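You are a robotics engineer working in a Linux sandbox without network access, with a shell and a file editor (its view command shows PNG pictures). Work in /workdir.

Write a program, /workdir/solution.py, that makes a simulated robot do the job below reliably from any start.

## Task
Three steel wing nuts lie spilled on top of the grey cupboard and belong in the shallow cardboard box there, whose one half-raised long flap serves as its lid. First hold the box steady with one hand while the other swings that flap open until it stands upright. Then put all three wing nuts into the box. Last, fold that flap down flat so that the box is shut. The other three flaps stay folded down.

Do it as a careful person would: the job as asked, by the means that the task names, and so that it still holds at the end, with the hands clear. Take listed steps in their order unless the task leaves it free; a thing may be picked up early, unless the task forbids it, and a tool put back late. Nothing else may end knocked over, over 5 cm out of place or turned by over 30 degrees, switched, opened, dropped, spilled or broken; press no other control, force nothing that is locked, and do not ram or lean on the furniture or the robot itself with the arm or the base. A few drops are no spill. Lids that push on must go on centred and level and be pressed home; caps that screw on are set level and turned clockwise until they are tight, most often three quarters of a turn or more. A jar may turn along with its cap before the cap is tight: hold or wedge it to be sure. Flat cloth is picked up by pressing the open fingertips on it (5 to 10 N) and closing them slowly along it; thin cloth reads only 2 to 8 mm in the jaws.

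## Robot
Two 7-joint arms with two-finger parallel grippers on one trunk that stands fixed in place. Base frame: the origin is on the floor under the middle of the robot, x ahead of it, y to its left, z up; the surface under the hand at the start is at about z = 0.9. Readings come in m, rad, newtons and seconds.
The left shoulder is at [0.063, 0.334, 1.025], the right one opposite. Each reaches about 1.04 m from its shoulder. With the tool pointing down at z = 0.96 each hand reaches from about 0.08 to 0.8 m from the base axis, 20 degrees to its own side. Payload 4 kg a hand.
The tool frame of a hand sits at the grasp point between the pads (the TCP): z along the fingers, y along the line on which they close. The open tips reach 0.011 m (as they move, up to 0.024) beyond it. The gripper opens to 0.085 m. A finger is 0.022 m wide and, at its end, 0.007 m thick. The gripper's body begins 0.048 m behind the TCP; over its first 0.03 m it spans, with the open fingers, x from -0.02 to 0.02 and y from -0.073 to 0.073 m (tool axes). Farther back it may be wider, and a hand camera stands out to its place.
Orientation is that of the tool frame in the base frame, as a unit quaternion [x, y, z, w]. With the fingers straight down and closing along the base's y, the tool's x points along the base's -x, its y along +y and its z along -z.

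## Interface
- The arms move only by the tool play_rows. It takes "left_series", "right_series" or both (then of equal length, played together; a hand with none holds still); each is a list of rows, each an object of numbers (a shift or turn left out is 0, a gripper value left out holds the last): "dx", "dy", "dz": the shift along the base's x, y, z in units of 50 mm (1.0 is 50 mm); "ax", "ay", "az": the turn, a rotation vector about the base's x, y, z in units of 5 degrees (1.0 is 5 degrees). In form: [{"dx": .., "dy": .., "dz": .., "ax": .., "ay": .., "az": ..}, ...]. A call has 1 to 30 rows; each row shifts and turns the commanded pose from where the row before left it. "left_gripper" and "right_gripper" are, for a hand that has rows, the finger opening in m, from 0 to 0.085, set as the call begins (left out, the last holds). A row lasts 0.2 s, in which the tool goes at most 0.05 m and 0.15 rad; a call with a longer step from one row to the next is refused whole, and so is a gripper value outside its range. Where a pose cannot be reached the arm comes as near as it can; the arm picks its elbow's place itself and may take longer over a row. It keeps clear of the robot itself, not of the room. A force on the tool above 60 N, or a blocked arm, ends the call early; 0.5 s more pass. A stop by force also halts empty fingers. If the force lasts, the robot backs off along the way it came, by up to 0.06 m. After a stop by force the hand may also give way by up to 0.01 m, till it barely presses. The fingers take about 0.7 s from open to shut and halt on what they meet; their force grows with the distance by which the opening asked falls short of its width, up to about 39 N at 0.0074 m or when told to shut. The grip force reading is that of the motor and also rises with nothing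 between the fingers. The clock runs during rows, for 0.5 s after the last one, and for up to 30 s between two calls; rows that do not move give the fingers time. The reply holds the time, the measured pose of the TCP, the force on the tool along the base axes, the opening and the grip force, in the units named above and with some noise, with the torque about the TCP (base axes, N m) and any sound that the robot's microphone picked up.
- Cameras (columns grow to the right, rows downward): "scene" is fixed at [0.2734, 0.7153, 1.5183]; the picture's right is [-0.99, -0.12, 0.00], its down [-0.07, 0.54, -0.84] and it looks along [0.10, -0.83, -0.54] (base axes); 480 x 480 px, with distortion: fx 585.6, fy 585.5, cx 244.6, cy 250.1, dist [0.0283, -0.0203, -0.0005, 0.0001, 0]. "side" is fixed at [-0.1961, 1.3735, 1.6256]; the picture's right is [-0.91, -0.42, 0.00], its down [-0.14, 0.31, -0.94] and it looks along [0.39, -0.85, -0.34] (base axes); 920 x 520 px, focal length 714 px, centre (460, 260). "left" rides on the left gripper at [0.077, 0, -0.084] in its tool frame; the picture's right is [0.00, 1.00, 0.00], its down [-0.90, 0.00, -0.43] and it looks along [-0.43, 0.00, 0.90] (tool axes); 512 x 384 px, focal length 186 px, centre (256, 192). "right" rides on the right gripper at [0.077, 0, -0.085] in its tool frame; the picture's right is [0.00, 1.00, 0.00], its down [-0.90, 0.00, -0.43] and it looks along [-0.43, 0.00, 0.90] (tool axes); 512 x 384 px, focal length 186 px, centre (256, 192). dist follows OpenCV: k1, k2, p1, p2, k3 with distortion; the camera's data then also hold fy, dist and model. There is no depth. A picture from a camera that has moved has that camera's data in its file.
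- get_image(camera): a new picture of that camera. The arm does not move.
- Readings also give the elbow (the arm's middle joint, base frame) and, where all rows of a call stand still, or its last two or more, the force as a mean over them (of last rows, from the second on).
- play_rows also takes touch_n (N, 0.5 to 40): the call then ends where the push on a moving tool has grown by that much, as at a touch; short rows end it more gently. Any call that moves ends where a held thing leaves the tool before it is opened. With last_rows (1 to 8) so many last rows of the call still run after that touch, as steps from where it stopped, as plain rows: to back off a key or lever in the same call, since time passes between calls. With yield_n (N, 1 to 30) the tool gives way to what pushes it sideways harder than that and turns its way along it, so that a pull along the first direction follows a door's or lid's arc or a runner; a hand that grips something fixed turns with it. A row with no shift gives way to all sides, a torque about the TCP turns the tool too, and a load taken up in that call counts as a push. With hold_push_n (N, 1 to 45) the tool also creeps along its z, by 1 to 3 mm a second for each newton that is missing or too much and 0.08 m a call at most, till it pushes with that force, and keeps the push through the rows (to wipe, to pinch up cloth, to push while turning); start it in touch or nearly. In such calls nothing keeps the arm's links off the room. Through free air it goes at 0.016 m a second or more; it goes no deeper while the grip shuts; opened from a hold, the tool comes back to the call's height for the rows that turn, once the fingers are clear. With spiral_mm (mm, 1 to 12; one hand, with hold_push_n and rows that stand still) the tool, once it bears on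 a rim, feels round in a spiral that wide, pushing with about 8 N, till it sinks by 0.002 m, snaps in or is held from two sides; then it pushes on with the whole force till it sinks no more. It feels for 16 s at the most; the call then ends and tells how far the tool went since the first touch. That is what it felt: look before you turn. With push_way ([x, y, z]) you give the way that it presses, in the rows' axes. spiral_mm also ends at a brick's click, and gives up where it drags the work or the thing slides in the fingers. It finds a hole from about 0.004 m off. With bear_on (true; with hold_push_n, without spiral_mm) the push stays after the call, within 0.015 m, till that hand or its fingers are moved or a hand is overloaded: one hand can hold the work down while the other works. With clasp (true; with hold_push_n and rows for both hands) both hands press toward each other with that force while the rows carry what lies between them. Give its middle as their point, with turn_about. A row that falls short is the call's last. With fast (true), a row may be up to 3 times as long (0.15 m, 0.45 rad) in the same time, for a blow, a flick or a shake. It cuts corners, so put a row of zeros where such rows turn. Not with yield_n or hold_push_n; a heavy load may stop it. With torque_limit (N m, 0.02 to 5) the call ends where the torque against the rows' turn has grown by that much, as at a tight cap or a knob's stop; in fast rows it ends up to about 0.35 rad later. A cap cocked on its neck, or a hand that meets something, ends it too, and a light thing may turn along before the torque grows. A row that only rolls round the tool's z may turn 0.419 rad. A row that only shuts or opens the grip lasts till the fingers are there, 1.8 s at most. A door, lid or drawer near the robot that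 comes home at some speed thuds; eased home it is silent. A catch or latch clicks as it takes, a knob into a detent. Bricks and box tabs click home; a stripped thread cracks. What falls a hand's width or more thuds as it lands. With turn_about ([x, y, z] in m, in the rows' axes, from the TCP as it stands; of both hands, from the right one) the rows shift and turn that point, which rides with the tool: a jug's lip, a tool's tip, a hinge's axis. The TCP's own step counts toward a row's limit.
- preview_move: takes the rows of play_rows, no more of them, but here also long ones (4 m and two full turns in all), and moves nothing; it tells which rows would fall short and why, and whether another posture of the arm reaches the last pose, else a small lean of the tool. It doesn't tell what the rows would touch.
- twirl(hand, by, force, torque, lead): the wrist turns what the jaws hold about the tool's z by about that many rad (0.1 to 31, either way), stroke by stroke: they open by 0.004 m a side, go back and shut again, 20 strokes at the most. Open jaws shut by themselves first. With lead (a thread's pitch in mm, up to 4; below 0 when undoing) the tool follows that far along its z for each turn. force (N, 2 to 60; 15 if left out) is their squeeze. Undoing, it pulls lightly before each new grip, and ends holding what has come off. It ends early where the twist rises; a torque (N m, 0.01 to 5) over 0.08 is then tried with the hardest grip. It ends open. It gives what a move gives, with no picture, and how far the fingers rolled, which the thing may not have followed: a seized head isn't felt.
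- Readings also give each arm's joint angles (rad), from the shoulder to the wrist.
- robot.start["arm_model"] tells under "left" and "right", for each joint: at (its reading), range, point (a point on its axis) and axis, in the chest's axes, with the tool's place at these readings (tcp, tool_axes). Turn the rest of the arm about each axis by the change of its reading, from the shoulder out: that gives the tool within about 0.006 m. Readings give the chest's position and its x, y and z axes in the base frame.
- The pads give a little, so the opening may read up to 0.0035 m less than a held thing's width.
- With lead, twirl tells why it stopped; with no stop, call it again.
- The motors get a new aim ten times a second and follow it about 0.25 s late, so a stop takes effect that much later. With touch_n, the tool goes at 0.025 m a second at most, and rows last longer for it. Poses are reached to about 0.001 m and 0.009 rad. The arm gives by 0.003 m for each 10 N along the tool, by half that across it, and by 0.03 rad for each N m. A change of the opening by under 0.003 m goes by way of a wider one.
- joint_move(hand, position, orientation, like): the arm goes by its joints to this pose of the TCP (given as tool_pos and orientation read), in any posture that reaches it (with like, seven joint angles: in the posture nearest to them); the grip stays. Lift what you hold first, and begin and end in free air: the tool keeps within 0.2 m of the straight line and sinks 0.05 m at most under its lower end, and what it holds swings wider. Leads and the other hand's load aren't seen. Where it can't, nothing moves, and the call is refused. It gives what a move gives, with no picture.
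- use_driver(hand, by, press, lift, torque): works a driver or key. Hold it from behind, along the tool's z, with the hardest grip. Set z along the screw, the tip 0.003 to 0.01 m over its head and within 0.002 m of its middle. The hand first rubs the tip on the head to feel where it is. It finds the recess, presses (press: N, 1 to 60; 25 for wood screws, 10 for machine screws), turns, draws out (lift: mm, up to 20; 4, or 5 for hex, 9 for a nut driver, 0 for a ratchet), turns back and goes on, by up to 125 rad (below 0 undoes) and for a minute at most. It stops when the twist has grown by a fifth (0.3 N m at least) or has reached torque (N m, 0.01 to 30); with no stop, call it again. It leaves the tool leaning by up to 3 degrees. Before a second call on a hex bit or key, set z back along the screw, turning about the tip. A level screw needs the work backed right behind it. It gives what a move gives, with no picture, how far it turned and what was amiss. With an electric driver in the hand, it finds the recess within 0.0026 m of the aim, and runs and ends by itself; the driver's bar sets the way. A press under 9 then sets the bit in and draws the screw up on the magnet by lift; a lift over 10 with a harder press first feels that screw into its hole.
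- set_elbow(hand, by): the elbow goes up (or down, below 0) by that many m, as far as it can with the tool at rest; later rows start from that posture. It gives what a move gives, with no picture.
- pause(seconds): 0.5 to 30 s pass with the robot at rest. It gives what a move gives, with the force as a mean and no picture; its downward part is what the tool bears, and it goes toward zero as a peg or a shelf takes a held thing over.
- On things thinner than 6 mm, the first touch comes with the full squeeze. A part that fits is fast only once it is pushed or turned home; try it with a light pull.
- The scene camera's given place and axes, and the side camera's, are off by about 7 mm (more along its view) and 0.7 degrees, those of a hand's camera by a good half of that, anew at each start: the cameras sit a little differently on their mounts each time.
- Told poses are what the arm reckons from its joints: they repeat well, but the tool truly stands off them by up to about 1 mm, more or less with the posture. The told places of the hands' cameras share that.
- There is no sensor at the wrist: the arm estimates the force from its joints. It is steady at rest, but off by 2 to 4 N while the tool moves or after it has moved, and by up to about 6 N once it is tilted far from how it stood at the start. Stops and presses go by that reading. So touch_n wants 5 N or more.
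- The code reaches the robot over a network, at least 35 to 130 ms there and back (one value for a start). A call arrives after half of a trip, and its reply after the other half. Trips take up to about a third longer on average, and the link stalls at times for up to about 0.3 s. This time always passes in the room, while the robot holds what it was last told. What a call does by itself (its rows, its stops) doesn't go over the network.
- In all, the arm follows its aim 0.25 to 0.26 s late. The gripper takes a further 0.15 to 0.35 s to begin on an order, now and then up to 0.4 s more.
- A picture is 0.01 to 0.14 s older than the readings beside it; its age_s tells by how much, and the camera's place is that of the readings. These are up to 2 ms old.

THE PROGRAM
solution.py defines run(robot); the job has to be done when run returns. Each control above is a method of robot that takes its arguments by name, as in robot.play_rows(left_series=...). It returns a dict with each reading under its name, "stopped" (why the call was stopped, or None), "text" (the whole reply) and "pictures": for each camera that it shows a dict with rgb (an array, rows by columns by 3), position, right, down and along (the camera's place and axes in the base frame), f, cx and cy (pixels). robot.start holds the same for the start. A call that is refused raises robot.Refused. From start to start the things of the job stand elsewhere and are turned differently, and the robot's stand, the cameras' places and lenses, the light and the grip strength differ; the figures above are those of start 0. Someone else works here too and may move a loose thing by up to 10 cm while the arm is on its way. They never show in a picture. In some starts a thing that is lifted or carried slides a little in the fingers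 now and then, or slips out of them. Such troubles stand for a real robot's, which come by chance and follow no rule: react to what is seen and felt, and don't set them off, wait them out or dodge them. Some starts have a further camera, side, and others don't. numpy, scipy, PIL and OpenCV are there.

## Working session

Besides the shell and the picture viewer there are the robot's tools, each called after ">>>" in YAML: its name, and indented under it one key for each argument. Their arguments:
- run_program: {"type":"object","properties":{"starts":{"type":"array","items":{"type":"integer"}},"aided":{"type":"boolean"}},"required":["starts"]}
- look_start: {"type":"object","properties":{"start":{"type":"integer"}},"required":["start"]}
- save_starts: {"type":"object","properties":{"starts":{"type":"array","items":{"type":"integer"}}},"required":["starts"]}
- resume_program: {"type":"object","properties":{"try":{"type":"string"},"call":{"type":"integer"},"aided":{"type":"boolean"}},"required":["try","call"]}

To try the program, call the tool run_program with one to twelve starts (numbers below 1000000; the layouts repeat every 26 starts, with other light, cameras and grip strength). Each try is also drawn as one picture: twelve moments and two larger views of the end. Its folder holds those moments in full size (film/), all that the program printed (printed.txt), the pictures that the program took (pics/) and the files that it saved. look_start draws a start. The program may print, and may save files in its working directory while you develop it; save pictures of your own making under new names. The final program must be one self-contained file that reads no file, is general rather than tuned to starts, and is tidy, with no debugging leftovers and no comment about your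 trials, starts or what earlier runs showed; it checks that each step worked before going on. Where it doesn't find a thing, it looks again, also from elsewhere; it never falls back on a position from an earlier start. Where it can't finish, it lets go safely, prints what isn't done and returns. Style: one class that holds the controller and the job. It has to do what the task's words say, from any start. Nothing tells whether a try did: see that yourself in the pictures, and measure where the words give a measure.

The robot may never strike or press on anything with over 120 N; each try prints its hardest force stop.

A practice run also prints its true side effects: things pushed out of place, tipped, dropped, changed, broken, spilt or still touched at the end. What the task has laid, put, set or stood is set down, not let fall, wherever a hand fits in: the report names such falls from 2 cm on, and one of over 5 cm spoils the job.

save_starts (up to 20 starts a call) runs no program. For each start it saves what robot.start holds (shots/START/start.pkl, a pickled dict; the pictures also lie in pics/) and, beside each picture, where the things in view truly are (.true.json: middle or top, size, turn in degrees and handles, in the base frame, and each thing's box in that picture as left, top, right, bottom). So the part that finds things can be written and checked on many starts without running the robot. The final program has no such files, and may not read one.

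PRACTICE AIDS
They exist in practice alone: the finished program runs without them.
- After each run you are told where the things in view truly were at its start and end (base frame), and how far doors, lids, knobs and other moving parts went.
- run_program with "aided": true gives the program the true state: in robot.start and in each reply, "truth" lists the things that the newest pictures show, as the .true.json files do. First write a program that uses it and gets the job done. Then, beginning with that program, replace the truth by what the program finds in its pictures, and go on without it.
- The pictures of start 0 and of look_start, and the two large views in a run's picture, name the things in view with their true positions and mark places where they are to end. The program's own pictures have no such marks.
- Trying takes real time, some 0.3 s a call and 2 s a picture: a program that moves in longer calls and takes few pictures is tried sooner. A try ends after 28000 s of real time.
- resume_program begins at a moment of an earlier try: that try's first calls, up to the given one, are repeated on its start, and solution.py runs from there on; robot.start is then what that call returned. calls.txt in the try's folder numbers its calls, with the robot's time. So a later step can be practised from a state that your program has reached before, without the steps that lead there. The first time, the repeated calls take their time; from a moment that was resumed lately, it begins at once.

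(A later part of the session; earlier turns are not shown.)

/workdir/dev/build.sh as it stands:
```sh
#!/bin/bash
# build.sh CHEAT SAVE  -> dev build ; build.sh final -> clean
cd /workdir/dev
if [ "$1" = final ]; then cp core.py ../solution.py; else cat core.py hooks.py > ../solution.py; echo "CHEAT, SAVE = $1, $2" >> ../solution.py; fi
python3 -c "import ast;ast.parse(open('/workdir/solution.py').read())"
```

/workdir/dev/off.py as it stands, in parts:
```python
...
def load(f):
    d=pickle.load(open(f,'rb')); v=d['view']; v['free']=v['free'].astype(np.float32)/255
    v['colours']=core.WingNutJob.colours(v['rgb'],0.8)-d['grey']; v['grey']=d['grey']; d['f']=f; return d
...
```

>>> run_program:
  starts: [2616,2617,2618,2619,2620,2621,2622,2623,2624,2625,2613,2614]

```text
start 2616: the program ran to its end; ended at 208 s after 114 calls; force stops 0; side effects: none; picture: runs/019_start2616/film.png
truly, at the start (base frame, m): sample carton middle [0.548, -0.1, 0.937], turned 90.0 degrees; sample carton front flap middle [0.617, -0.1, 1.011], turned to 45.0 degrees (shut 90.0, open 0.0); wing nut middle [0.38, -0.276, 0.91], turned 103.0 degrees; sample carton top [0.548, -0.1, 0.908], turned 90.0 degrees; wing nut middle [0.372, -0.145, 0.91], turned 27.0 degrees; wing nut middle [0.406, 0.021, 0.91], turned 27.0 degrees; sample carton left flap middle [0.548, -0.263, 0.972], turned to 89.4 degrees (shut 90.0, open 0.0); sample carton back flap middle [0.492, -0.1, 0.982], turned to 84.0 degrees (shut 90.0, open 0.0); sample carton right flap middle [0.548, 0.063, 0.972], turned to 89.4 degrees (shut 90.0, open 0.0); glue remover spray trigger middle [0.608, 0.221, 1.08], turned to -0.0 degrees (shut 0.0, open 20.0); glue remover spray middle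 [0.608, 0.191, 1.012], turned -90.0 degrees; measuring jug middle [0.418, 0.351, 0.972], turned -90.0 degrees
truly, at the end (base frame, m): sample carton middle [0.549, -0.099, 0.937], turned 90.0 degrees; sample carton front flap middle [0.605, -0.098, 0.977], turned to 90.6 degrees (shut 90.0, open 0.0); wing nut middle [0.596, -0.135, 0.918], turned 179.0 degrees; wing nut middle [0.583, -0.1, 0.918], turned 1.0 degrees; wing nut middle [0.596, -0.062, 0.918], turned 0.0 degrees; lid middle [0.438, 0.53, 1.115], turned -90.0 degrees; measuring jug middle [0.418, 0.351, 0.972], turned -90.0 degrees; gear oil bottle middle [0.438, 0.53, 1.011], turned -90.0 degrees; sample carton left flap middle [0.55, -0.262, 0.972], turned to 90.0 degrees (shut 90.0, open 0.0); glue remover spray trigger middle [0.608, 0.221, 1.08], turned to -0.0 degrees (shut 0.0, open 20.0); sample carton back flap middle [0.494, -0.099, 0.977], turned to 90.4 degrees (shut 90.0, open 0.0); glue remover spray middle [0.608, 0.191, 1.012], turned -90.0 degrees; sample carton right flap middle [0.549, 0.064, 0.972], turned to 90.0 degrees (shut 90.0, open 0.0); funnel middle [0.618, 0.45, 0.962], turned -90.0 degrees
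truly, parts that move: sample carton front flap turns from 90 (shut) to 0 (open) degrees: 45 at the start, -1.9 to 90.6 on the way, 90.6 at the end; sample carton left flap turns from 90 (shut) to 0 (open) degrees: 89.4 at the start, 89.4 to 90.1 on the way, 90 at the end; sample carton back flap turns from 90 (shut) to 0 (open) degrees: 84 at the start, 84 to 90.6 on the way, 90.4 at the end; sample carton right flap turns from 90 (shut) to 0 (open) degrees: 89.4 at the start, 89.4 to 90.1 on the way, 90 at the end; glue remover spray trigger turns from 0 (shut) to 20 (open) degrees: -0 at the start, -0 to -0 on the way, -0 at the end

start 2617: the program ran to its end; ended at 218 s after 118 calls; force stops 0; side effects: none; picture: runs/019_start2617/film.png
truly, at the start (base frame, m): sample carton middle [0.56, -0.176, 0.937], turned 90.0 degrees; sample carton front flap middle [0.629, -0.176, 1.011], turned to 45.0 degrees (shut 90.0, open 0.0); wing nut middle [0.366, -0.095, 0.91], turned -20.0 degrees; sample carton top [0.56, -0.176, 0.908], turned 90.0 degrees; wing nut middle [0.416, -0.319, 0.91], turned -127.0 degrees; wing nut middle [0.531, 0.076, 0.91], turned 34.0 degrees; glue remover spray trigger middle [0.62, 0.145, 1.08], turned to -0.0 degrees (shut 0.0, open 20.0); sample carton right flap middle [0.56, -0.013, 0.972], turned to 89.4 degrees (shut 90.0, open 0.0); measuring jug middle [0.43, 0.275, 0.972], turned -90.0 degrees; glue remover spray middle [0.62, 0.115, 1.012], turned -90.0 degrees; sample carton back flap middle [0.504, -0.176, 0.982], turned to 84.0 degrees (shut 90.0, open 0.0); sample carton left flap middle [0.56, -0.339, 0.972], turned to 89.4 degrees (shut 90.0, open 0.0); lid middle [0.45, 0.454,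 1.115], turned -90.0 degrees; gear oil bottle middle [0.45, 0.454, 1.011], turned -90.0 degrees
truly, at the end (base frame, m): sample carton middle [0.563, -0.177, 0.937], turned 90.0 degrees; sample carton front flap middle [0.619, -0.178, 0.977], turned to 90.6 degrees (shut 90.0, open 0.0); wing nut middle [0.611, -0.142, 0.918], turned -1.0 degrees; sample carton top [0.563, -0.177, 0.908], turned 90.0 degrees; wing nut middle [0.618, -0.213, 0.918], turned 21.0 degrees; wing nut middle [0.61, -0.178, 0.918], turned 180.0 degrees; lid middle [0.45, 0.454, 1.115], turned -90.0 degrees; measuring jug middle [0.43, 0.275, 0.972], turned -90.0 degrees; gear oil bottle middle [0.45, 0.454, 1.011], turned -90.0 degrees; sample carton back flap middle [0.508, -0.177, 0.977], turned to 90.4 degrees (shut 90.0, open 0.0); sample carton left flap middle [0.563, -0.34, 0.972], turned to 90.0 degrees (shut 90.0, open 0.0); glue remover spray trigger middle [0.62, 0.145, 1.08], turned to -0.0 degrees (shut 0.0, open 20.0); funnel middle [0.63, 0.374, 0.962], turned -90.0 degrees
truly, parts that move: sample carton front flap turns from 90 (shut) to 0 (open) degrees: 45 at the start, 1 to 90.6 on the way, 90.6 at the end; glue remover spray trigger turns from 0 (shut) to 20 (open) degrees: -0 at the start, -0 to -0 on the way, -0 at the end; sample carton right flap turns from 90 (shut) to 0 (open) degrees: 89.4 at the start, 89.4 to 90.1 on the way, 90 at the end; sample carton back flap turns from 90 (shut) to 0 (open) degrees: 84 at the start, 84 to 90.6 on the way, 90.4 at the end; sample carton left flap turns from 90 (shut) to 0 (open) degrees: 89.4 at the start, 89.4 to 90.1 on the way, 90 at the end

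start 2618: the program ran to its end; ended at 205 s after 116 calls; force stops 0; side effects: none; picture: runs/019_start2618/film.png
truly, at the start (base frame, m): sample carton middle [0.56, -0.108, 0.937], turned 90.0 degrees; sample carton front flap middle [0.629, -0.108, 1.011], turned to 45.0 degrees (shut 90.0, open 0.0); wing nut middle [0.344, -0.27, 0.91], turned 174.0 degrees; sample carton top [0.56, -0.108, 0.908], turned 90.0 degrees; wing nut middle [0.419, 0.042, 0.91], turned -58.0 degrees; wing nut middle [0.381, 0.19, 0.91], turned -63.0 degrees; sample carton back flap middle [0.504, -0.108, 0.982], turned to 84.0 degrees (shut 90.0, open 0.0); sample carton left flap middle [0.56, -0.271, 0.972], turned to 89.4 degrees (shut 90.0, open 0.0); glue remover spray trigger middle [0.62, 0.213, 1.08], turned to -0.0 degrees (shut 0.0, open 20.0); sample carton right flap middle [0.56, 0.055, 0.972], turned to 89.4 degrees (shut 90.0, open 0.0); glue remover spray middle [0.62, 0.183, 1.012], turned -90.0 degrees; measuring jug middle [0.43, 0.343, 0.972], turned -90.0 degrees; lid middle [0.45, 0.522, 1.115], turned -90.0 degrees
truly, at the end (base frame, m): sample carton middle [0.562, -0.109, 0.937], turned 90.0 degrees; sample carton front flap middle [0.618, -0.109, 0.977], turned to 90.6 degrees (shut 90.0, open 0.0); wing nut middle [0.596, -0.111, 0.918], turned 180.0 degrees; sample carton top [0.562, -0.109, 0.908], turned 90.0 degrees; wing nut middle [0.609, -0.147, 0.918], turned 0.0 degrees; wing nut middle [0.611, -0.075, 0.918], turned -180.0 degrees; lid middle [0.45, 0.522, 1.115], turned -90.0 degrees; measuring jug middle [0.43, 0.343, 0.972], turned -90.0 degrees; gear oil bottle middle [0.45, 0.522, 1.011], turned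 -90.0 degrees; sample carton left flap middle [0.562, -0.272, 0.972], turned to 90.0 degrees (shut 90.0, open 0.0); glue remover spray trigger middle [0.62, 0.213, 1.08], turned to -0.0 degrees (shut 0.0, open 20.0); sample carton back flap middle [0.507, -0.109, 0.977], turned to 90.4 degrees (shut 90.0, open 0.0); glue remover spray middle [0.62, 0.183, 1.012], turned -90.0 degrees
truly, parts that move: sample carton front flap turns from 90 (shut) to 0 (open) degrees: 45 at the start, -0.7 to 90.6 on the way, 90.6 at the end; sample carton back flap turns from 90 (shut) to 0 (open) degrees: 84 at the start, 84 to 90.6 on the way, 90.4 at the end; sample carton left flap turns from 90 (shut) to 0 (open) degrees: 89.4 at the start, 89.4 to 90.1 on the way, 90 at the end; glue remover spray trigger turns from 0 (shut) to 20 (open) degrees: -0 at the start, -0 to -0 on the way, -0 at the end; sample carton right flap turns from 90 (shut) to 0 (open) degrees: 89.4 at the start, 89.4 to 90.1 on the way, 90 at the end

start 2619: the program ran to its end; ended at 219 s after 135 calls; force stops 0; side effects: none; picture: runs/019_start2619/film.png
truly, at the start (base frame, m): sample carton middle [0.541, -0.017, 0.937], turned 95.0 degrees; sample carton front flap middle [0.61, -0.011, 1.011], turned to 45.0 degrees (shut 90.0, open 0.0); wing nut middle [0.338, 0.047, 0.91], turned 145.0 degrees; sample carton top [0.541, -0.017, 0.908], turned 95.0 degrees; wing nut middle [0.358, 0.152, 0.91], turned -125.0 degrees; wing nut middle [0.372, -0.008, 0.91], turned -73.0 degrees; sample carton back flap middle [0.485, -0.021, 0.982], turned to 84.0 degrees (shut 90.0, open 0.0); sample carton left flap middle [0.554, -0.179, 0.972], turned to 89.4 degrees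 (shut 90.0, open 0.0); glue remover spray trigger middle [0.562, 0.321, 1.08], turned to -0.0 degrees (shut 0.0, open 20.0); sample carton right flap middle [0.528, 0.146, 0.972], turned to 89.4 degrees (shut 90.0, open 0.0); glue remover spray middle [0.562, 0.291, 1.012], turned -90.0 degrees; measuring jug middle [0.372, 0.451, 0.972], turned -90.0 degrees
truly, at the end (base frame, m): sample carton middle [0.541, -0.017, 0.937], turned 95.0 degrees; sample carton front flap middle [0.596, -0.013, 0.977], turned to 90.6 degrees (shut 90.0, open 0.0); wing nut middle [0.584, 0.023, 0.918], turned -175.0 degrees; wing nut middle [0.58, -0.077, 0.918], turned -175.0 degrees; wing nut middle [0.589, -0.038, 0.918], turned -85.0 degrees; measuring jug middle [0.372, 0.451, 0.972], turned -90.0 degrees; glue remover spray trigger middle [0.562, 0.321, 1.08], turned to -0.0 degrees (shut 0.0, open 20.0); lid middle [0.392, 0.63, 1.115], turned -90.0 degrees; glue remover spray middle [0.562, 0.291, 1.012], turned -90.0 degrees; gear oil bottle middle [0.392, 0.63, 1.011], turned -90.0 degrees; sample carton right flap middle [0.528, 0.145, 0.972], turned to 90.0 degrees (shut 90.0, open 0.0); sample carton left flap middle [0.554, -0.18, 0.972], turned to 90.0 degrees (shut 90.0, open 0.0); sample carton back flap middle [0.486, -0.021, 0.977], turned to 90.4 degrees (shut 90.0, open 0.0)
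truly, parts that move: sample carton front flap turns from 90 (shut) to 0 (open) degrees: 45 at the start, -0.6 to 90.6 on the way, 90.6 at the end; sample carton back flap turns from 90 (shut) to 0 (open) degrees: 84 at the start, 84 to 90.6 on the way, 90.4 at the end; sample carton left flap turns from 90 (shut) to 0 (open) degrees: 89.4 at the start, 89.4 to 90.1 on the way, 90 at the end; glue remover spray trigger turns from 0 (shut) to 20 (open) degrees: -0 at the start, -0 to -0 on the way, -0 at the end; sample carton right flap turns from 90 (shut) to 0 (open) degrees: 89.4 at the start, 89.4 to 90.1 on the way, 90 at the end

start 2620: the program ran to its end; ended at 232 s after 137 calls; force stops 0; side effects: none; picture: runs/019_start2620/film.png
truly, at the start (base frame, m): sample carton middle [0.609, -0.1, 0.937], turned 90.0 degrees; sample carton front flap middle [0.678, -0.1, 1.011], turned to 45.0 degrees (shut 90.0, open 0.0); wing nut middle [0.379, -0.185, 0.91], turned 90.0 degrees; wing nut middle [0.349, 0.108, 0.91], turned -23.0 degrees; wing nut middle [0.384, -0.119, 0.91], turned -67.0 degrees; sample carton back flap middle [0.553, -0.1, 0.982], turned to 84.0 degrees (shut 90.0, open 0.0); sample carton left flap middle [0.609, -0.263, 0.972], turned to 89.4 degrees (shut 90.0, open 0.0); sample carton right flap middle [0.609, 0.063, 0.972], turned to 89.4 degrees (shut 90.0, open 0.0); glue remover spray trigger middle [0.669, 0.221, 1.08], turned to -0.0 degrees (shut 0.0, open 20.0); glue remover spray middle [0.669, 0.19, 1.012], turned -90.0 degrees; measuring jug middle [0.479, 0.35, 0.972], turned -90.0 degrees
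truly, at the end (base frame, m): sample carton middle [0.61, -0.097, 0.937], turned 90.0 degrees; sample carton front flap middle [0.665, -0.097, 0.977], turned to 90.6 degrees (shut 90.0, open 0.0); wing nut middle [0.657, -0.134, 0.918], turned -179.0 degrees; wing nut middle [0.658, -0.062, 0.918], turned 0.0 degrees; wing nut middle [0.658, -0.099, 0.918], turned -1.0 degrees; measuring jug middle [0.479, 0.35, 0.972], turned -90.0 degrees; lid middle [0.499, 0.53, 1.115], turned -90.0 degrees; gear oil bottle middle [0.499, 0.53, 1.011], turned -90.0 degrees; sample carton left flap middle [0.61, -0.26, 0.972], turned to 90.0 degrees (shut 90.0, open 0.0); glue remover spray trigger middle [0.669, 0.221, 1.08], turned to -0.0 degrees (shut 0.0, open 20.0); sample carton back flap middle [0.554, -0.097, 0.977], turned to 90.3 degrees (shut 90.0, open 0.0)
truly, parts that move: sample carton front flap turns from 90 (shut) to 0 (open) degrees: 45 at the start, -0.7 to 90.6 on the way, 90.6 at the end; sample carton back flap turns from 90 (shut) to 0 (open) degrees: 84 at the start, 84 to 90.6 on the way, 90.3 at the end; sample carton left flap turns from 90 (shut) to 0 (open) degrees: 89.4 at the start, 89.4 to 90.1 on the way, 90 at the end; sample carton right flap turns from 90 (shut) to 0 (open) degrees: 89.4 at the start, 89.4 to 90.1 on the way, 90 at the end; glue remover spray trigger turns from 0 (shut) to 20 (open) degrees: -0 at the start, -0 to -0 on the way, -0 at the end

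start 2621: the program ran to its end; ended at 208 s after 126 calls; force stops 0; side effects: none; picture: runs/019_start2621/film.png
truly, at the start (base frame, m): sample carton middle [0.564, -0.049, 0.937], turned 92.0 degrees; sample carton front flap middle [0.633, -0.047, 1.011], turned to 45.0 degrees (shut 90.0, open 0.0); wing nut middle [0.402, -0.166, 0.91], turned -94.0 degrees; sample carton top [0.564, -0.049, 0.908], turned 92.0 degrees; wing nut middle [0.363, 0.168, 0.91], turned 160.0 degrees; wing nut middle [0.453, 0.257, 0.91], turned 151.0 degrees; sample carton back flap middle [0.508, -0.05, 0.982], turned to 84.0 degrees (shut 90.0, open 0.0); sample carton right flap middle [0.56, 0.114, 0.972], turned to 89.4 degrees (shut 90.0, open 0.0); glue remover spray trigger middle [0.603, 0.271, 1.08], turned to -0.0 degrees (shut 0.0, open 20.0); sample carton left flap middle [0.568, -0.212, 0.972], turned to 89.4 degrees (shut 90.0, open 0.0); glue remover spray middle [0.603, 0.24, 1.012], turned -90.0 degrees; measuring jug middle [0.413, 0.4, 0.972], turned -90.0 degrees; lid middle [0.433, 0.58, 1.115], turned -90.0 degrees
truly, at the end (base frame, m): sample carton middle [0.565, -0.049, 0.937], turned 91.0 degrees; sample carton front flap middle [0.621, -0.048, 0.977], turned to 90.6 degrees (shut 90.0, open 0.0); wing nut middle [0.616, 0.012, 0.913], turned -55.0 degrees; sample carton top [0.565, -0.049, 0.908], turned 91.0 degrees; wing nut middle [0.612, -0.012, 0.918], turned 155.0 degrees; wing nut middle [0.614, -0.086, 0.918], turned 159.0 degrees; measuring jug middle [0.413, 0.4, 0.972], turned -90.0 degrees; lid middle [0.433, 0.58, 1.115], turned -90.0 degrees; glue remover spray trigger middle [0.603, 0.271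, 1.08], turned to -0.0 degrees (shut 0.0, open 20.0); gear oil bottle middle [0.433, 0.58, 1.011], turned -90.0 degrees; sample carton left flap middle [0.569, -0.212, 0.972], turned to 90.0 degrees (shut 90.0, open 0.0); glue remover spray middle [0.603, 0.24, 1.012], turned -90.0 degrees; sample carton right flap middle [0.561, 0.114, 0.972], turned to 90.0 degrees (shut 90.0, open 0.0); sample carton back flap middle [0.51, -0.051, 0.977], turned to 90.4 degrees (shut 90.0, open 0.0)
truly, parts that move: sample carton front flap turns from 90 (shut) to 0 (open) degrees: 45 at the start, -1.5 to 90.6 on the way, 90.6 at the end; sample carton back flap turns from 90 (shut) to 0 (open) degrees: 84 at the start, 84 to 90.6 on the way, 90.4 at the end; sample carton right flap turns from 90 (shut) to 0 (open) degrees: 89.4 at the start, 89.4 to 90.1 on the way, 90 at the end; glue remover spray trigger turns from 0 (shut) to 20 (open) degrees: -0 at the start, -0 to -0 on the way, -0 at the end; sample carton left flap turns from 90 (shut) to 0 (open) degrees: 89.4 at the start, 89.4 to 90.1 on the way, 90 at the end

start 2622: the program ran to its end; ended at 277 s after 152 calls; force stops 0; side effects: none; picture: runs/019_start2622/film.png
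truly, at the start (base frame, m): sample carton middle [0.681, -0.137, 0.937], turned 88.0 degrees; sample carton front flap middle [0.75, -0.139, 1.011], turned to 45.0 degrees (shut 90.0, open 0.0); wing nut middle [0.418, -0.223, 0.91], turned -173.0 degrees; wing nut middle [0.473, -0.094, 0.91], turned 70.0 degrees; wing nut middle [0.405, 0.246, 0.91], turned -37.0 degrees; glue remover spray trigger middle [0.67, 0.235, 1.08], turned to -0.0 degrees (shut 0.0, open 20.0); measuring jug middle [0.48, 0.365, 0.972], turned -90.0 degrees; sample carton back flap middle [0.625, -0.135, 0.982], turned to 84.0 degrees (shut 90.0, open 0.0); glue remover spray middle [0.67, 0.205, 1.012], turned -90.0 degrees; sample carton right flap middle [0.686, 0.026, 0.972], turned to 89.4 degrees (shut 90.0, open 0.0); sample carton left flap middle [0.676, -0.3, 0.972], turned to 89.4 degrees (shut 90.0, open 0.0)
truly, at the end (base frame, m): sample carton middle [0.682, -0.137, 0.937], turned 88.0 degrees; sample carton front flap middle [0.737, -0.139, 0.977], turned to 90.6 degrees (shut 90.0, open 0.0); wing nut middle [0.731, -0.175, 0.918], turned -1.0 degrees; wing nut middle [0.731, -0.103, 0.918], turned 178.0 degrees; wing nut middle [0.73, -0.14, 0.918], turned -1.0 degrees; measuring jug middle [0.48, 0.365, 0.972], turned -90.0 degrees; lid middle [0.5, 0.544, 1.115], turned -90.0 degrees; gear oil bottle middle [0.5, 0.544, 1.011], turned -90.0 degrees; glue remover spray trigger middle [0.67, 0.235, 1.08], turned to -0.0 degrees (shut 0.0, open 20.0)
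truly, parts that move: sample carton front flap turns from 90 (shut) to 0 (open) degrees: 45 at the start, -1.3 to 90.6 on the way, 90.6 at the end; glue remover spray trigger turns from 0 (shut) to 20 (open) degrees: -0 at the start, -0 to -0 on the way, -0 at the end; sample carton back flap turns from 90 (shut) to 0 (open) degrees: 84 at the start, 84 to 90.6 on the way, 90.3 at the end; sample carton right flap turns from 90 (shut) to 0 (open) degrees: 89.4 at the start, 89.4 to 90.1 on the way, 90 at the end; sample carton left flap turns from 90 (shut) to 0 (open) degrees: 89.4 at the start, 89.4 to 90.1 on the way, 90 at the end

start 2623: the program ran to its end; ended at 197 s after 114 calls; force stops 0; side effects: none; picture: runs/019_start2623/film.png
truly, at the start (base frame, m): sample carton middle [0.505, 0.0, 0.937], turned 90.0 degrees; sample carton front flap middle [0.574, 0.0, 1.011], turned to 45.0 degrees (shut 90.0, open 0.0); wing nut middle [0.354, 0.076, 0.91], turned -34.0 degrees; wing nut middle [0.345, -0.042, 0.91], turned -82.0 degrees; wing nut middle [0.33, 0.22, 0.91], turned -168.0 degrees; sample carton back flap middle [0.449, 0.0, 0.982], turned to 84.0 degrees (shut 90.0, open 0.0); sample carton left flap middle [0.505, -0.163, 0.972], turned to 89.4 degrees (shut 90.0, open 0.0); glue remover spray trigger middle [0.565, 0.321, 1.08], turned to -0.0 degrees (shut 0.0, open 20.0); sample carton right flap middle [0.505, 0.163, 0.972], turned to 89.4 degrees (shut 90.0, open 0.0); glue remover spray middle [0.565, 0.29, 1.012], turned -90.0 degrees; measuring jug middle [0.375, 0.45, 0.972], turned -90.0 degrees
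truly, at the end (base frame, m): sample carton middle [0.505, 0.0, 0.937], turned 90.0 degrees; sample carton front flap middle [0.561, 0.0, 0.977], turned to 90.6 degrees (shut 90.0, open 0.0); wing nut middle [0.553, -0.037, 0.918], turned 1.0 degrees; wing nut middle [0.55, 0.01, 0.918], turned -92.0 degrees; wing nut middle [0.552, 0.04, 0.918], turned 154.0 degrees; measuring jug middle [0.375, 0.45, 0.972], turned -90.0 degrees; glue remover spray trigger middle [0.565, 0.321, 1.08], turned to -0.0 degrees (shut 0.0, open 20.0); lid middle [0.395, 0.63, 1.115], turned -90.0 degrees; glue remover spray middle [0.565, 0.29, 1.012], turned -90.0 degrees; sample carton left flap middle [0.505, -0.163, 0.972], turned to 90.0 degrees (shut 90.0, open 0.0); sample carton right flap middle [0.505, 0.163, 0.972], turned to 90.0 degrees (shut 90.0, open 0.0); gear oil bottle middle [0.395, 0.63, 1.011], turned -90.0 degrees; sample carton back flap middle [0.45, 0.0, 0.977], turned to 90.4 degrees (shut 90.0, open 0.0)
truly, parts that move: sample carton front flap turns from 90 (shut) to 0 (open) degrees: 45 at the start, 0.1 to 90.6 on the way, 90.6 at the end; sample carton back flap turns from 90 (shut) to 0 (open) degrees: 84 at the start, 84 to 90.6 on the way, 90.4 at the end; sample carton left flap turns from 90 (shut) to 0 (open) degrees: 89.4 at the start, 89.4 to 90.1 on the way, 90 at the end; glue remover spray trigger turns from 0 (shut) to 20 (open) degrees: -0 at the start, -0 to -0 on the way, -0 at the end; sample carton right flap turns from 90 (shut) to 0 (open) degrees: 89.4 at the start, 89.4 to 90.1 on the way, 90 at the end

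start 2624: the program ran to its end; ended at 228 s after 135 calls; force stops 0; side effects: none; picture: runs/019_start2624/film.png
truly, at the start (base frame, m): sample carton middle [0.56, -0.084, 0.937], turned 90.0 degrees; sample carton front flap middle [0.629, -0.084, 1.011], turned to 45.0 degrees (shut 90.0, open 0.0); wing nut middle [0.402, -0.192, 0.91], turned -169.0 degrees; sample carton top [0.56, -0.084, 0.908], turned 90.0 degrees; wing nut middle [0.384, 0.061, 0.91], turned 157.0 degrees; wing nut middle [0.501, 0.218, 0.91], turned 177.0 degrees; sample carton back flap middle [0.504, -0.084, 0.982], turned to 84.0 degrees (shut 90.0, open 0.0); sample carton left flap middle [0.56, -0.247, 0.972], turned to 89.4 degrees (shut 90.0, open 0.0); sample carton right flap middle [0.56, 0.079, 0.972], turned to 89.4 degrees (shut 90.0, open 0.0); glue remover spray trigger middle [0.62, 0.237, 1.08], turned to -0.0 degrees (shut 0.0, open 20.0); glue remover spray middle [0.62, 0.207, 1.012], turned -90.0 degrees; measuring jug middle [0.43, 0.367, 0.972], turned -90.0 degrees
truly, at the end (base frame, m): sample carton middle [0.559, -0.084, 0.937], turned 90.0 degrees; sample carton front flap middle [0.615, -0.083, 0.977], turned to 90.6 degrees (shut 90.0, open 0.0); wing nut middle [0.593, -0.148, 0.918], turned -179.0 degrees; sample carton top [0.559, -0.084, 0.908], turned 90.0 degrees; wing nut middle [0.605, -0.048, 0.918], turned -179.0 degrees; wing nut middle [0.607, -0.097, 0.918], turned -178.0 degrees; measuring jug middle [0.43, 0.367, 0.972], turned -90.0 degrees; gear oil bottle middle [0.45, 0.546, 1.011], turned -90.0 degrees; sample carton left flap middle [0.56, -0.247, 0.972], turned to 90.0 degrees (shut 90.0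, open 0.0); glue remover spray trigger middle [0.62, 0.237, 1.08], turned to -0.0 degrees (shut 0.0, open 20.0); sample carton back flap middle [0.504, -0.084, 0.977], turned to 90.3 degrees (shut 90.0, open 0.0); glue remover spray middle [0.62, 0.207, 1.012], turned -90.0 degrees; sample carton right flap middle [0.559, 0.079, 0.972], turned to 90.0 degrees (shut 90.0, open 0.0)
truly, parts that move: sample carton front flap turns from 90 (shut) to 0 (open) degrees: 45 at the start, -0.8 to 90.6 on the way, 90.6 at the end; sample carton back flap turns from 90 (shut) to 0 (open) degrees: 84 at the start, 84 to 90.6 on the way, 90.3 at the end; sample carton left flap turns from 90 (shut) to 0 (open) degrees: 89.4 at the start, 89.4 to 90.1 on the way, 90 at the end; sample carton right flap turns from 90 (shut) to 0 (open) degrees: 89.4 at the start, 89.4 to 90.1 on the way, 90 at the end; glue remover spray trigger turns from 0 (shut) to 20 (open) degrees: -0 at the start, -0 to -0 on the way, -0 at the end

start 2625: the program ran to its end; ended at 233 s after 140 calls; force stops 0; side effects: none; picture: runs/019_start2625/film.png
truly, at the start (base frame, m): sample carton middle [0.56, -0.13, 0.937], turned 90.0 degrees; sample carton front flap middle [0.629, -0.13, 1.011], turned to 45.0 degrees (shut 90.0, open 0.0); wing nut middle [0.304, -0.05, 0.91], turned -86.0 degrees; sample carton top [0.56, -0.13, 0.908], turned 90.0 degrees; wing nut middle [0.401, 0.122, 0.91], turned 171.0 degrees; wing nut middle [0.333, 0.234, 0.91], turned -164.0 degrees; glue remover spray trigger middle [0.62, 0.19, 1.08], turned to -0.0 degrees (shut 0.0, open 20.0); sample carton right flap middle [0.56, 0.033, 0.972], turned to 89.4 degrees (shut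 90.0, open 0.0); measuring jug middle [0.43, 0.32, 0.972], turned -90.0 degrees; sample carton back flap middle [0.504, -0.13, 0.982], turned to 84.0 degrees (shut 90.0, open 0.0); glue remover spray middle [0.62, 0.16, 1.012], turned -90.0 degrees; sample carton left flap middle [0.56, -0.293, 0.972], turned to 89.4 degrees (shut 90.0, open 0.0); lid middle [0.45, 0.5, 1.115], turned -90.0 degrees; gear oil bottle middle [0.45, 0.5, 1.011], turned -90.0 degrees
truly, at the end (base frame, m): sample carton middle [0.56, -0.13, 0.937], turned 90.0 degrees; sample carton front flap middle [0.616, -0.13, 0.977], turned to 90.6 degrees (shut 90.0, open 0.0); wing nut middle [0.608, -0.096, 0.918], turned -1.0 degrees; sample carton top [0.56, -0.13, 0.908], turned 90.0 degrees; wing nut middle [0.605, -0.168, 0.918], turned 180.0 degrees; wing nut middle [0.607, -0.133, 0.914], turned 178.0 degrees; lid middle [0.45, 0.5, 1.115], turned -90.0 degrees; measuring jug middle [0.43, 0.32, 0.972], turned -90.0 degrees; gear oil bottle middle [0.45, 0.5, 1.011], turned -90.0 degrees; sample carton left flap middle [0.56, -0.293, 0.972], turned to 90.0 degrees (shut 90.0, open 0.0); sample carton back flap middle [0.505, -0.13, 0.977], turned to 90.4 degrees (shut 90.0, open 0.0); glue remover spray trigger middle [0.62, 0.19, 1.08], turned to -0.0 degrees (shut 0.0, open 20.0); glue remover spray middle [0.62, 0.16, 1.012], turned -90.0 degrees
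truly, parts that move: sample carton front flap turns from 90 (shut) to 0 (open) degrees: 45 at the start, -0.4 to 90.6 on the way, 90.6 at the end; glue remover spray trigger turns from 0 (shut) to 20 (open) degrees: -0 at the start, -0 to -0 on the way, -0 at the end; sample carton right flap turns from 90 (shut) to 0 (open) degrees: 89.4 at the start, 89.4 to 90.1 on the way, 90 at the end; sample carton back flap turns from 90 (shut) to 0 (open) degrees: 84 at the start, 84 to 90.6 on the way, 90.4 at the end; sample carton left flap turns from 90 (shut) to 0 (open) degrees: 89.4 at the start, 89.4 to 90.1 on the way, 90 at the end

start 2613: the program ran to its end; ended at 214 s after 116 calls; force stops 0; side effects: none; picture: runs/019_start2613/film.png
truly, at the start (base frame, m): sample carton middle [0.674, -0.101, 0.937], turned 91.0 degrees; sample carton front flap middle [0.743, -0.1, 1.011], turned to 45.0 degrees (shut 90.0, open 0.0); wing nut middle [0.388, 0.076, 0.91], turned -120.0 degrees; sample carton top [0.674, -0.101, 0.908], turned 91.0 degrees; wing nut middle [0.438, -0.009, 0.91], turned 91.0 degrees; wing nut middle [0.361, 0.233, 0.91], turned -61.0 degrees; glue remover spray trigger middle [0.628, 0.271, 1.08], turned to -0.0 degrees (shut 0.0, open 20.0); glue remover spray middle [0.628, 0.241, 1.012], turned -90.0 degrees; measuring jug middle [0.438, 0.401, 0.972], turned -90.0 degrees; sample carton back flap middle [0.618, -0.101, 0.982], turned to 84.0 degrees (shut 90.0, open 0.0); sample carton right flap middle [0.672, 0.062, 0.972], turned to 89.4 degrees (shut 90.0, open 0.0); sample carton left flap middle [0.676, -0.264, 0.972], turned to 89.4 degrees (shut 90.0, open 0.0)
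truly, at the end (base frame, m): sample carton middle [0.674, -0.101, 0.937], turned 91.0 degrees; sample carton front flap middle [0.73, -0.1, 0.977], turned to 90.6 degrees (shut 90.0, open 0.0); wing nut middle [0.721, -0.038, 0.918], turned 0.0 degrees; sample carton top [0.674, -0.101, 0.908], turned 91.0 degrees; wing nut middle [0.721, -0.078, 0.918], turned -179.0 degrees; wing nut middle [0.723, -0.137, 0.918], turned 0.0 degrees; measuring jug middle [0.438, 0.401, 0.972], turned -90.0 degrees; lid middle [0.458, 0.58, 1.115], turned -90.0 degrees; gear oil bottle middle [0.458, 0.58, 1.011], turned -90.0 degrees; glue remover spray trigger middle [0.628, 0.271, 1.08], turned to -0.0 degrees (shut 0.0, open 20.0); glue remover spray middle [0.628, 0.241, 1.012], turned -90.0 degrees
truly, parts that move: sample carton front flap turns from 90 (shut) to 0 (open) degrees: 45 at the start, -1 to 90.6 on the way, 90.6 at the end; glue remover spray trigger turns from 0 (shut) to 20 (open) degrees: -0 at the start, -0 to -0 on the way, -0 at the end; sample carton back flap turns from 90 (shut) to 0 (open) degrees: 84 at the start, 84 to 90.6 on the way, 90.4 at the end; sample carton right flap turns from 90 (shut) to 0 (open) degrees: 89.4 at the start, 89.4 to 90.1 on the way, 90 at the end; sample carton left flap turns from 90 (shut) to 0 (open) degrees: 89.4 at the start, 89.4 to 90.1 on the way, 90 at the end

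start 2614: the program ran to its end; ended at 193 s after 113 calls; force stops 0; side effects: none; picture: runs/019_start2614/film.png
truly, at the start (base frame, m): sample carton middle [0.609, -0.023, 0.937], turned 93.0 degrees; sample carton front flap middle [0.678, -0.02, 1.011], turned to 45.0 degrees (shut 90.0, open 0.0); wing nut middle [0.453, 0.013, 0.91], turned 156.0 degrees; wing nut middle [0.456, -0.16, 0.91], turned 94.0 degrees; wing nut middle [0.365, 0.042, 0.91], turned -60.0 degrees; sample carton back flap middle [0.553, -0.026, 0.982], turned to 84.0 degrees (shut 90.0, open 0.0); sample carton left flap middle [0.617, -0.186, 0.972], turned to 89.4 degrees (shut 90.0, open 0.0); sample carton right flap middle [0.601, 0.14, 0.972], turned to 89.4 degrees (shut 90.0, open 0.0); glue remover spray trigger middle [0.653, 0.321, 1.08], turned to -0.0 degrees (shut 0.0, open 20.0); glue remover spray middle [0.653, 0.29, 1.012], turned -90.0 degrees; measuring jug middle [0.463, 0.45, 0.972], turned -90.0 degrees
truly, at the end (base frame, m): sample carton middle [0.61, -0.023, 0.937], turned 93.0 degrees; sample carton front flap middle [0.666, -0.021, 0.977], turned to 90.6 degrees (shut 90.0, open 0.0); wing nut middle [0.658, 0.014, 0.918], turned -175.0 degrees; wing nut middle [0.66, -0.036, 0.918], turned 84.0 degrees; wing nut middle [0.658, -0.06, 0.918], turned 6.0 degrees; measuring jug middle [0.463, 0.45, 0.972], turned -90.0 degrees; lid middle [0.483, 0.63, 1.115], turned -90.0 degrees; glue remover spray trigger middle [0.653, 0.321, 1.08], turned to -0.0 degrees (shut 0.0, open 20.0); gear oil bottle middle [0.483, 0.63, 1.011], turned -90.0 degrees; sample carton left flap middle [0.618, -0.186, 0.972], turned to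 90.0 degrees (shut 90.0, open 0.0); glue remover spray middle [0.653, 0.29, 1.012], turned -90.0 degrees; sample carton right flap middle [0.602, 0.14, 0.972], turned to 90.0 degrees (shut 90.0, open 0.0)
truly, parts that move: sample carton front flap turns from 90 (shut) to 0 (open) degrees: 45 at the start, -2.1 to 90.6 on the way, 90.6 at the end; sample carton back flap turns from 90 (shut) to 0 (open) degrees: 84 at the start, 84 to 90.6 on the way, 90.3 at the end; sample carton left flap turns from 90 (shut) to 0 (open) degrees: 89.4 at the start, 89.4 to 90.2 on the way, 90 at the end; sample carton right flap turns from 90 (shut) to 0 (open) degrees: 89.4 at the start, 89.4 to 90.2 on the way, 90 at the end; glue remover spray trigger turns from 0 (shut) to 20 (open) degrees: -0 at the start, -0 to -0 on the way, -0 at the end
```

```bash
cd /workdir; cat runs/019_*/printed.txt | wc -c; python3 - <<'E'
for s in (2616,2619,2620,2621,2622,2624,2625):
    L=[l.split() for l in open(f'runs/019_start{s}/calls.txt')]
    t=0; out=[]
    for n,tt,_,k in L:
        d=float(tt)-t; t=float(tt)
        out.append('G' if k[0]=='g' else ('j' if k[0]=='j' else f'{d:.1f}'))
    print(s,' '.join(out).replace('G G','GG'),'\n')
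E
```

```text
0
2616 2.7 j 3.0 GG 2.4 GG 2.4 G 2.4 GG 3.0 4.4 G 1.5 3.0 1.6 2.1 2.9 1.7 3.7 1.3 1.9 G 2.6 G 2.3 4.2 j 3.3 GG 2.5 GG 2.4 G 2.4 GG 4.5 3.0 G 2.5 2.0 2.2 2.2 1.2 2.2 G 2.0 2.9 2.0 1.8 1.0 G 3.8 2.1 G 1.8 1.2 2.3 2.2 1.2 3.3 G 2.1 2.8 2.7 1.6 1.2 G 4.2 2.4 G 2.2 1.2 2.0 2.2 1.3 2.0 G 2.1 2.8 2.0 1.6 1.5 G 4.2 2.8 G 2.6 G 4.5 4.1 0.8 2.0 4.2 1.3 3.6 G 1.9 G 2.9 3.9 6.0 1.4 3.4 G 1.9 G 2.1 

2619 2.3 2.4 GG 1.6 GG 1.7 G 2.4 GG 2.9 3.8 G 1.4 2.8 1.6 2.6 2.3 2.3 3.7 1.1 1.8 G 1.8 G 1.5 3.6 j 3.1 GG 2.3 GG 2.3 G 1.6 GG 4.4 2.1 G 1.9 1.2 2.0 2.1 2.2 1.4 2.7 3.0 G 1.6 1.2 1.9 2.2 1.1 2.7 G 2.0 2.8 2.0 1.6 1.0 G 3.8 3.4 G 2.5 1.2 1.9 2.2 1.2 2.2 G 2.0 2.8 1.9 1.6 1.0 G 3.4 2.0 GG 1.8 GG 1.6 G 1.6 GG 4.0 2.2 G 1.7 1.2 2.0 2.1 1.2 3.1 G 2.0 2.7 1.8 1.6 1.5 G 3.5 j 2.3 G 1.8 G 3.6 4.0 0.7 2.2 4.0 1.2 3.6 G 1.9 G 2.8 4.7 5.5 1.4 2.7 G 1.8 G 2.4 

2620 2.5 j j 3.0 GG 2.4 GG 2.3 G 2.3 GG 2.9 3.6 G 2.2 3.2 1.6 2.6 2.1 2.3 3.6 1.2 1.8 G 1.7 G 1.5 3.3 2.4 GG 2.4 GG 2.4 G 1.8 GG 4.7 3.3 G 1.2 1.2 2.0 2.1 1.2 2.6 G 2.2 2.7 2.2 1.6 1.1 G 4.5 3.0 G 1.3 1.2 2.2 2.2 1.3 4.2 G 2.1 3.5 2.0 1.6 1.7 G 4.5 2.6 G 2.1 G 1.5 1.2 2.0 2.1 2.0 1.5 2.4 2.7 GG 2.4 GG 1.7 G 1.6 GG 4.2 2.1 G 1.3 1.1 2.2 2.2 1.1 3.7 G 2.1 2.7 2.0 1.5 1.8 G 4.2 2.7 G 2.5 G 3.9 4.7 0.7 2.2 4.1 1.2 3.7 G 1.8 G 2.0 3.9 6.6 1.3 2.4 G 1.9 G 2.2 

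2621 2.4 2.9 GG 2.3 GG 1.7 G 2.3 GG 2.9 3.7 G 1.4 2.9 1.5 2.6 2.0 1.6 3.7 1.1 1.9 G 1.7 G 1.5 3.5 j 3.1 GG 2.3 GG 2.3 G 1.7 GG 4.4 2.4 G 1.5 1.2 1.9 2.2 1.2 2.4 G 2.0 2.7 2.0 1.5 1.0 G 4.1 3.0 G 1.3 1.1 2.1 2.2 1.1 3.0 G 2.0 2.7 1.9 1.6 0.9 G 4.7 3.0 G 1.3 1.2 2.1 2.0 1.2 2.6 G 2.1 2.7 1.9 2.3 1.4 G 4.2 j 2.7 GG 2.4 GG 2.5 G 1.6 GG 4.3 2.7 G 2.5 G 4.4 3.8 0.7 2.2 4.1 1.1 3.6 G 1.9 G 2.7 4.7 6.0 1.4 2.8 G 1.8 G 2.2 

2622 2.5 2.9 GG 2.4 GG 2.3 G 1.6 GG 2.8 3.5 G 1.4 3.0 1.5 2.0 2.9 1.6 3.5 1.3 2.5 G 2.4 G 1.5 3.2 2.6 GG 2.3 GG 2.4 G 2.4 GG 4.5 4.5 4.7 2.6 G 1.3 1.3 2.0 2.0 1.9 4.4 G 2.0 2.8 2.1 1.8 1.2 G 4.7 4.7 G 1.7 1.2 1.9 2.0 1.2 6.2 G 2.2 3.5 2.0 1.7 1.7 G 3.8 j 2.7 GG 2.4 GG 2.4 G 1.6 GG 4.7 4.5 3.8 2.3 GG 1.7 GG 1.6 G 1.6 GG 4.1 j 3.8 G 2.2 1.2 1.9 3.0 1.1 3.6 G 2.0 2.7 2.4 1.8 1.1 G 3.8 2.8 G 2.6 G 4.6 3.8 0.8 1.0 3.0 1.1 3.7 G 2.4 G 4.0 3.7 1.0 2.3 3.7 1.9 4.5 G 3.1 G 2.9 3.9 6.4 2.2 2.4 G 2.5 G 2.0 

2624 2.8 j 2.9 GG 2.3 GG 2.4 G 1.6 GG 2.4 4.4 G 1.4 3.0 1.6 2.1 2.2 1.5 3.6 1.2 1.7 G 1.8 G 2.2 3.5 j 2.4 GG 2.4 GG 1.6 G 2.3 GG 3.9 3.2 G 2.0 1.2 1.9 2.0 1.1 2.3 G 2.0 3.1 1.9 1.6 1.0 G 4.1 2.9 G 3.1 1.2 2.1 2.2 2.1 1.6 2.4 4.3 G 2.0 1.1 2.2 2.1 1.9 2.9 G 2.0 2.8 1.9 1.6 0.9 G 3.8 2.8 GG 2.3 GG 2.3 G 2.3 GG 4.6 2.2 G 2.3 1.1 2.2 2.1 1.2 1.8 G 2.0 2.7 2.0 1.5 1.4 G 4.0 2.0 G 2.5 G 3.6 4.5 0.8 1.9 4.3 1.1 3.6 G 2.6 G 2.8 4.7 6.1 1.4 2.8 G 1.9 G 2.2 

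2625 2.3 j 2.9 GG 2.3 GG 1.6 G 2.4 GG 2.3 3.7 G 1.5 3.1 1.5 2.2 2.2 1.6 3.6 1.2 1.8 G 1.8 G 1.5 3.4 j 3.2 GG 2.3 GG 1.6 G 1.8 GG 3.9 3.3 G 2.2 1.2 2.0 2.2 1.2 2.6 1.6 2.5 G 4.2 2.7 G 1.3 1.2 2.0 2.2 1.2 3.9 G 2.1 2.7 2.0 1.6 1.0 G 3.6 3.2 G 1.3 1.2 2.0 2.0 1.2 2.8 G 2.0 2.8 2.0 1.6 0.9 G 3.4 j 2.1 GG 2.4 GG 1.8 G 1.6 GG 4.1 j 3.4 G 1.3 1.2 2.0 2.0 1.2 3.0 G 2.0 2.8 2.0 1.6 1.0 G 3.4 2.2 G 1.8 G 3.7 4.1 0.8 2.2 4.1 1.2 3.6 G 2.0 G 2.1 3.9 5.9 1.4 2.8 G 1.9 G 2.1 
```

```bash
cd /workdir; python3 - <<'E'
import cv2, json, numpy as np, glob, os
def top(f,x0=0.26,x1=0.62,y0=-0.34,y1=0.32,st=0.00165):
    im=cv2.imread(f); j=json.load(open(f[:-4]+'.json'))
    xs=np.arange(x1,x0,-st); ys=np.arange(y1,y0,-st)
    P=np.dstack([*np.meshgrid(xs,ys,indexing='ij'),np.full((len(xs),len(ys)),0.909)])
    L=(P-j['position'])@np.array([j['right'],j['down'],j['along']]).T
    px=(j['f']*L[...,:2]/np.maximum(L[...,2:],.005)+[j['cx']-.5,j['cy']-.5]).astype(np.float32)
    o=cv2.convertScaleAbs(cv2.remap(im,px,None,cv2.INTER_LINEAR),alpha=1.4)
    cv2.putText(o,f.split('/')[1][4:]+' '+os.path.basename(f)[:-4],(5,14),0,.45,(0,255,255),1); return o
rows=[]
for s in (2619,2620,2621,2622,2624,2625):
    fs=sorted(glob.glob(f'runs/019_start{s}/pics/*.png')); pick=[]
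    for a,b in zip(fs,fs[1:]):
        na,nb=(int(os.path.basename(x)[:3]) for x in (a,b))
        if nb==na+1 and a.endswith('left.png') and b.endswith('right.png'): pick.append(b)
    pick=pick[2::3]
    print(s,[os.path.basename(p) for p in pick])
    ims=[top(p) for p in pick[-3:]]
    rows.append(np.hstack(ims+[np.zeros_like(ims[0])]*(3-len(ims))))
cv2.imwrite('/tmp/cmp2.png',np.vstack(rows))
E
```

```text
2619 ['013_right.png', '049_right.png', '114_right.png']
2620 ['016_right.png', '052_right.png', '120_right.png']
2621 ['014_right.png', '050_right.png', '125_right.png']
2622 ['014_right.png', '099_right.png', '116_right.png']
2624 ['015_right.png', '051_right.png', '118_right.png']
2625 ['015_right.png', '051_right.png', '122_right.png']
```

View /tmp/cmp2.png

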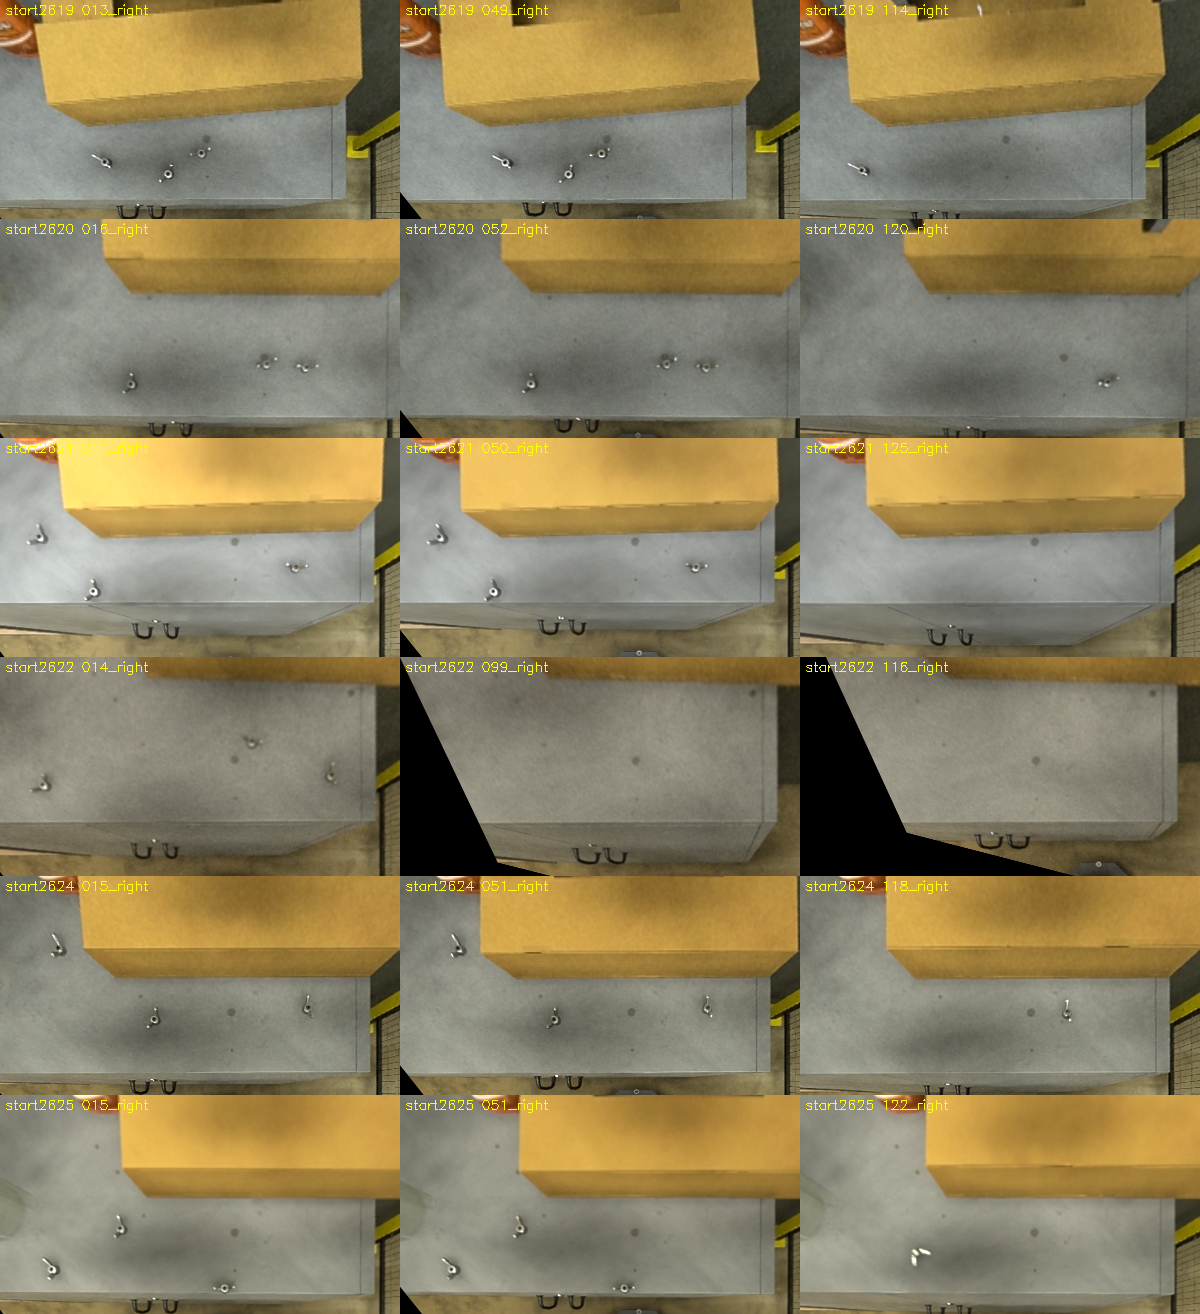

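```bash
cd /workdir/dev; cp core.py core_final_v2.py; ./build.sh 0 0
```

```text
(no output)
```

>>> run_program:
  starts: [2622]
  aided: true

```text
start 2622: the program ran to its end; ended at 366 s after 221 calls; force stops 0; side effects: none; picture: runs/020_start2622/film.png
truly, at the start (base frame, m): sample carton middle [0.681, -0.137, 0.937], turned 88.0 degrees; sample carton front flap middle [0.75, -0.139, 1.011], turned to 45.0 degrees (shut 90.0, open 0.0); wing nut middle [0.418, -0.223, 0.91], turned -173.0 degrees; wing nut middle [0.473, -0.094, 0.91], turned 70.0 degrees; wing nut middle [0.405, 0.246, 0.91], turned -37.0 degrees; glue remover spray trigger middle [0.67, 0.235, 1.08], turned to -0.0 degrees (shut 0.0, open 20.0); measuring jug middle [0.48, 0.365, 0.972], turned -90.0 degrees; sample carton back flap middle [0.625, -0.135, 0.982], turned to 84.0 degrees (shut 90.0, open 0.0); glue remover spray middle [0.67, 0.205, 1.012], turned -90.0 degrees; sample carton right flap middle [0.686, 0.026, 0.972], turned to 89.4 degrees (shut 90.0, open 0.0); sample carton left flap middle [0.676, -0.3, 0.972], turned to 89.4 degrees (shut 90.0, open 0.0)
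truly, at the end (base frame, m): sample carton middle [0.682, -0.137, 0.937], turned 88.0 degrees; sample carton front flap middle [0.786, -0.14, 1.024], turned to -1.6 degrees (shut 90.0, open 0.0); wing nut middle [0.73, -0.175, 0.918], turned 179.0 degrees; wing nut middle [0.733, -0.103, 0.918], turned 178.0 degrees; wing nut middle [0.405, 0.246, 0.91], turned -37.0 degrees; measuring jug middle [0.48, 0.365, 0.972], turned -90.0 degrees; lid middle [0.5, 0.544, 1.115], turned -90.0 degrees; gear oil bottle middle [0.5, 0.544, 1.011], turned -90.0 degrees; glue remover spray trigger middle [0.67, 0.235, 1.08], turned to -0.0 degrees (shut 0.0, open 20.0)
truly, parts that move: sample carton front flap turns from 90 (shut) to 0 (open) degrees: 45 at the start, -1.6 to 45 on the way, -1.6 at the end; glue remover spray trigger turns from 0 (shut) to 20 (open) degrees: -0 at the start, -0 to -0 on the way, -0 at the end; sample carton back flap turns from 90 (shut) to 0 (open) degrees: 84 at the start, 84 to 90.6 on the way, 90.6 at the end; sample carton right flap turns from 90 (shut) to 0 (open) degrees: 89.4 at the start, 89.4 to 90.1 on the way, 90 at the end; sample carton left flap turns from 90 (shut) to 0 (open) degrees: 89.4 at the start, 89.4 to 90.1 on the way, 90 at the end
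Not done: putting the wing nuts in, shutting the box (1 of the wing nuts could not be picked up and set down in the box).
```

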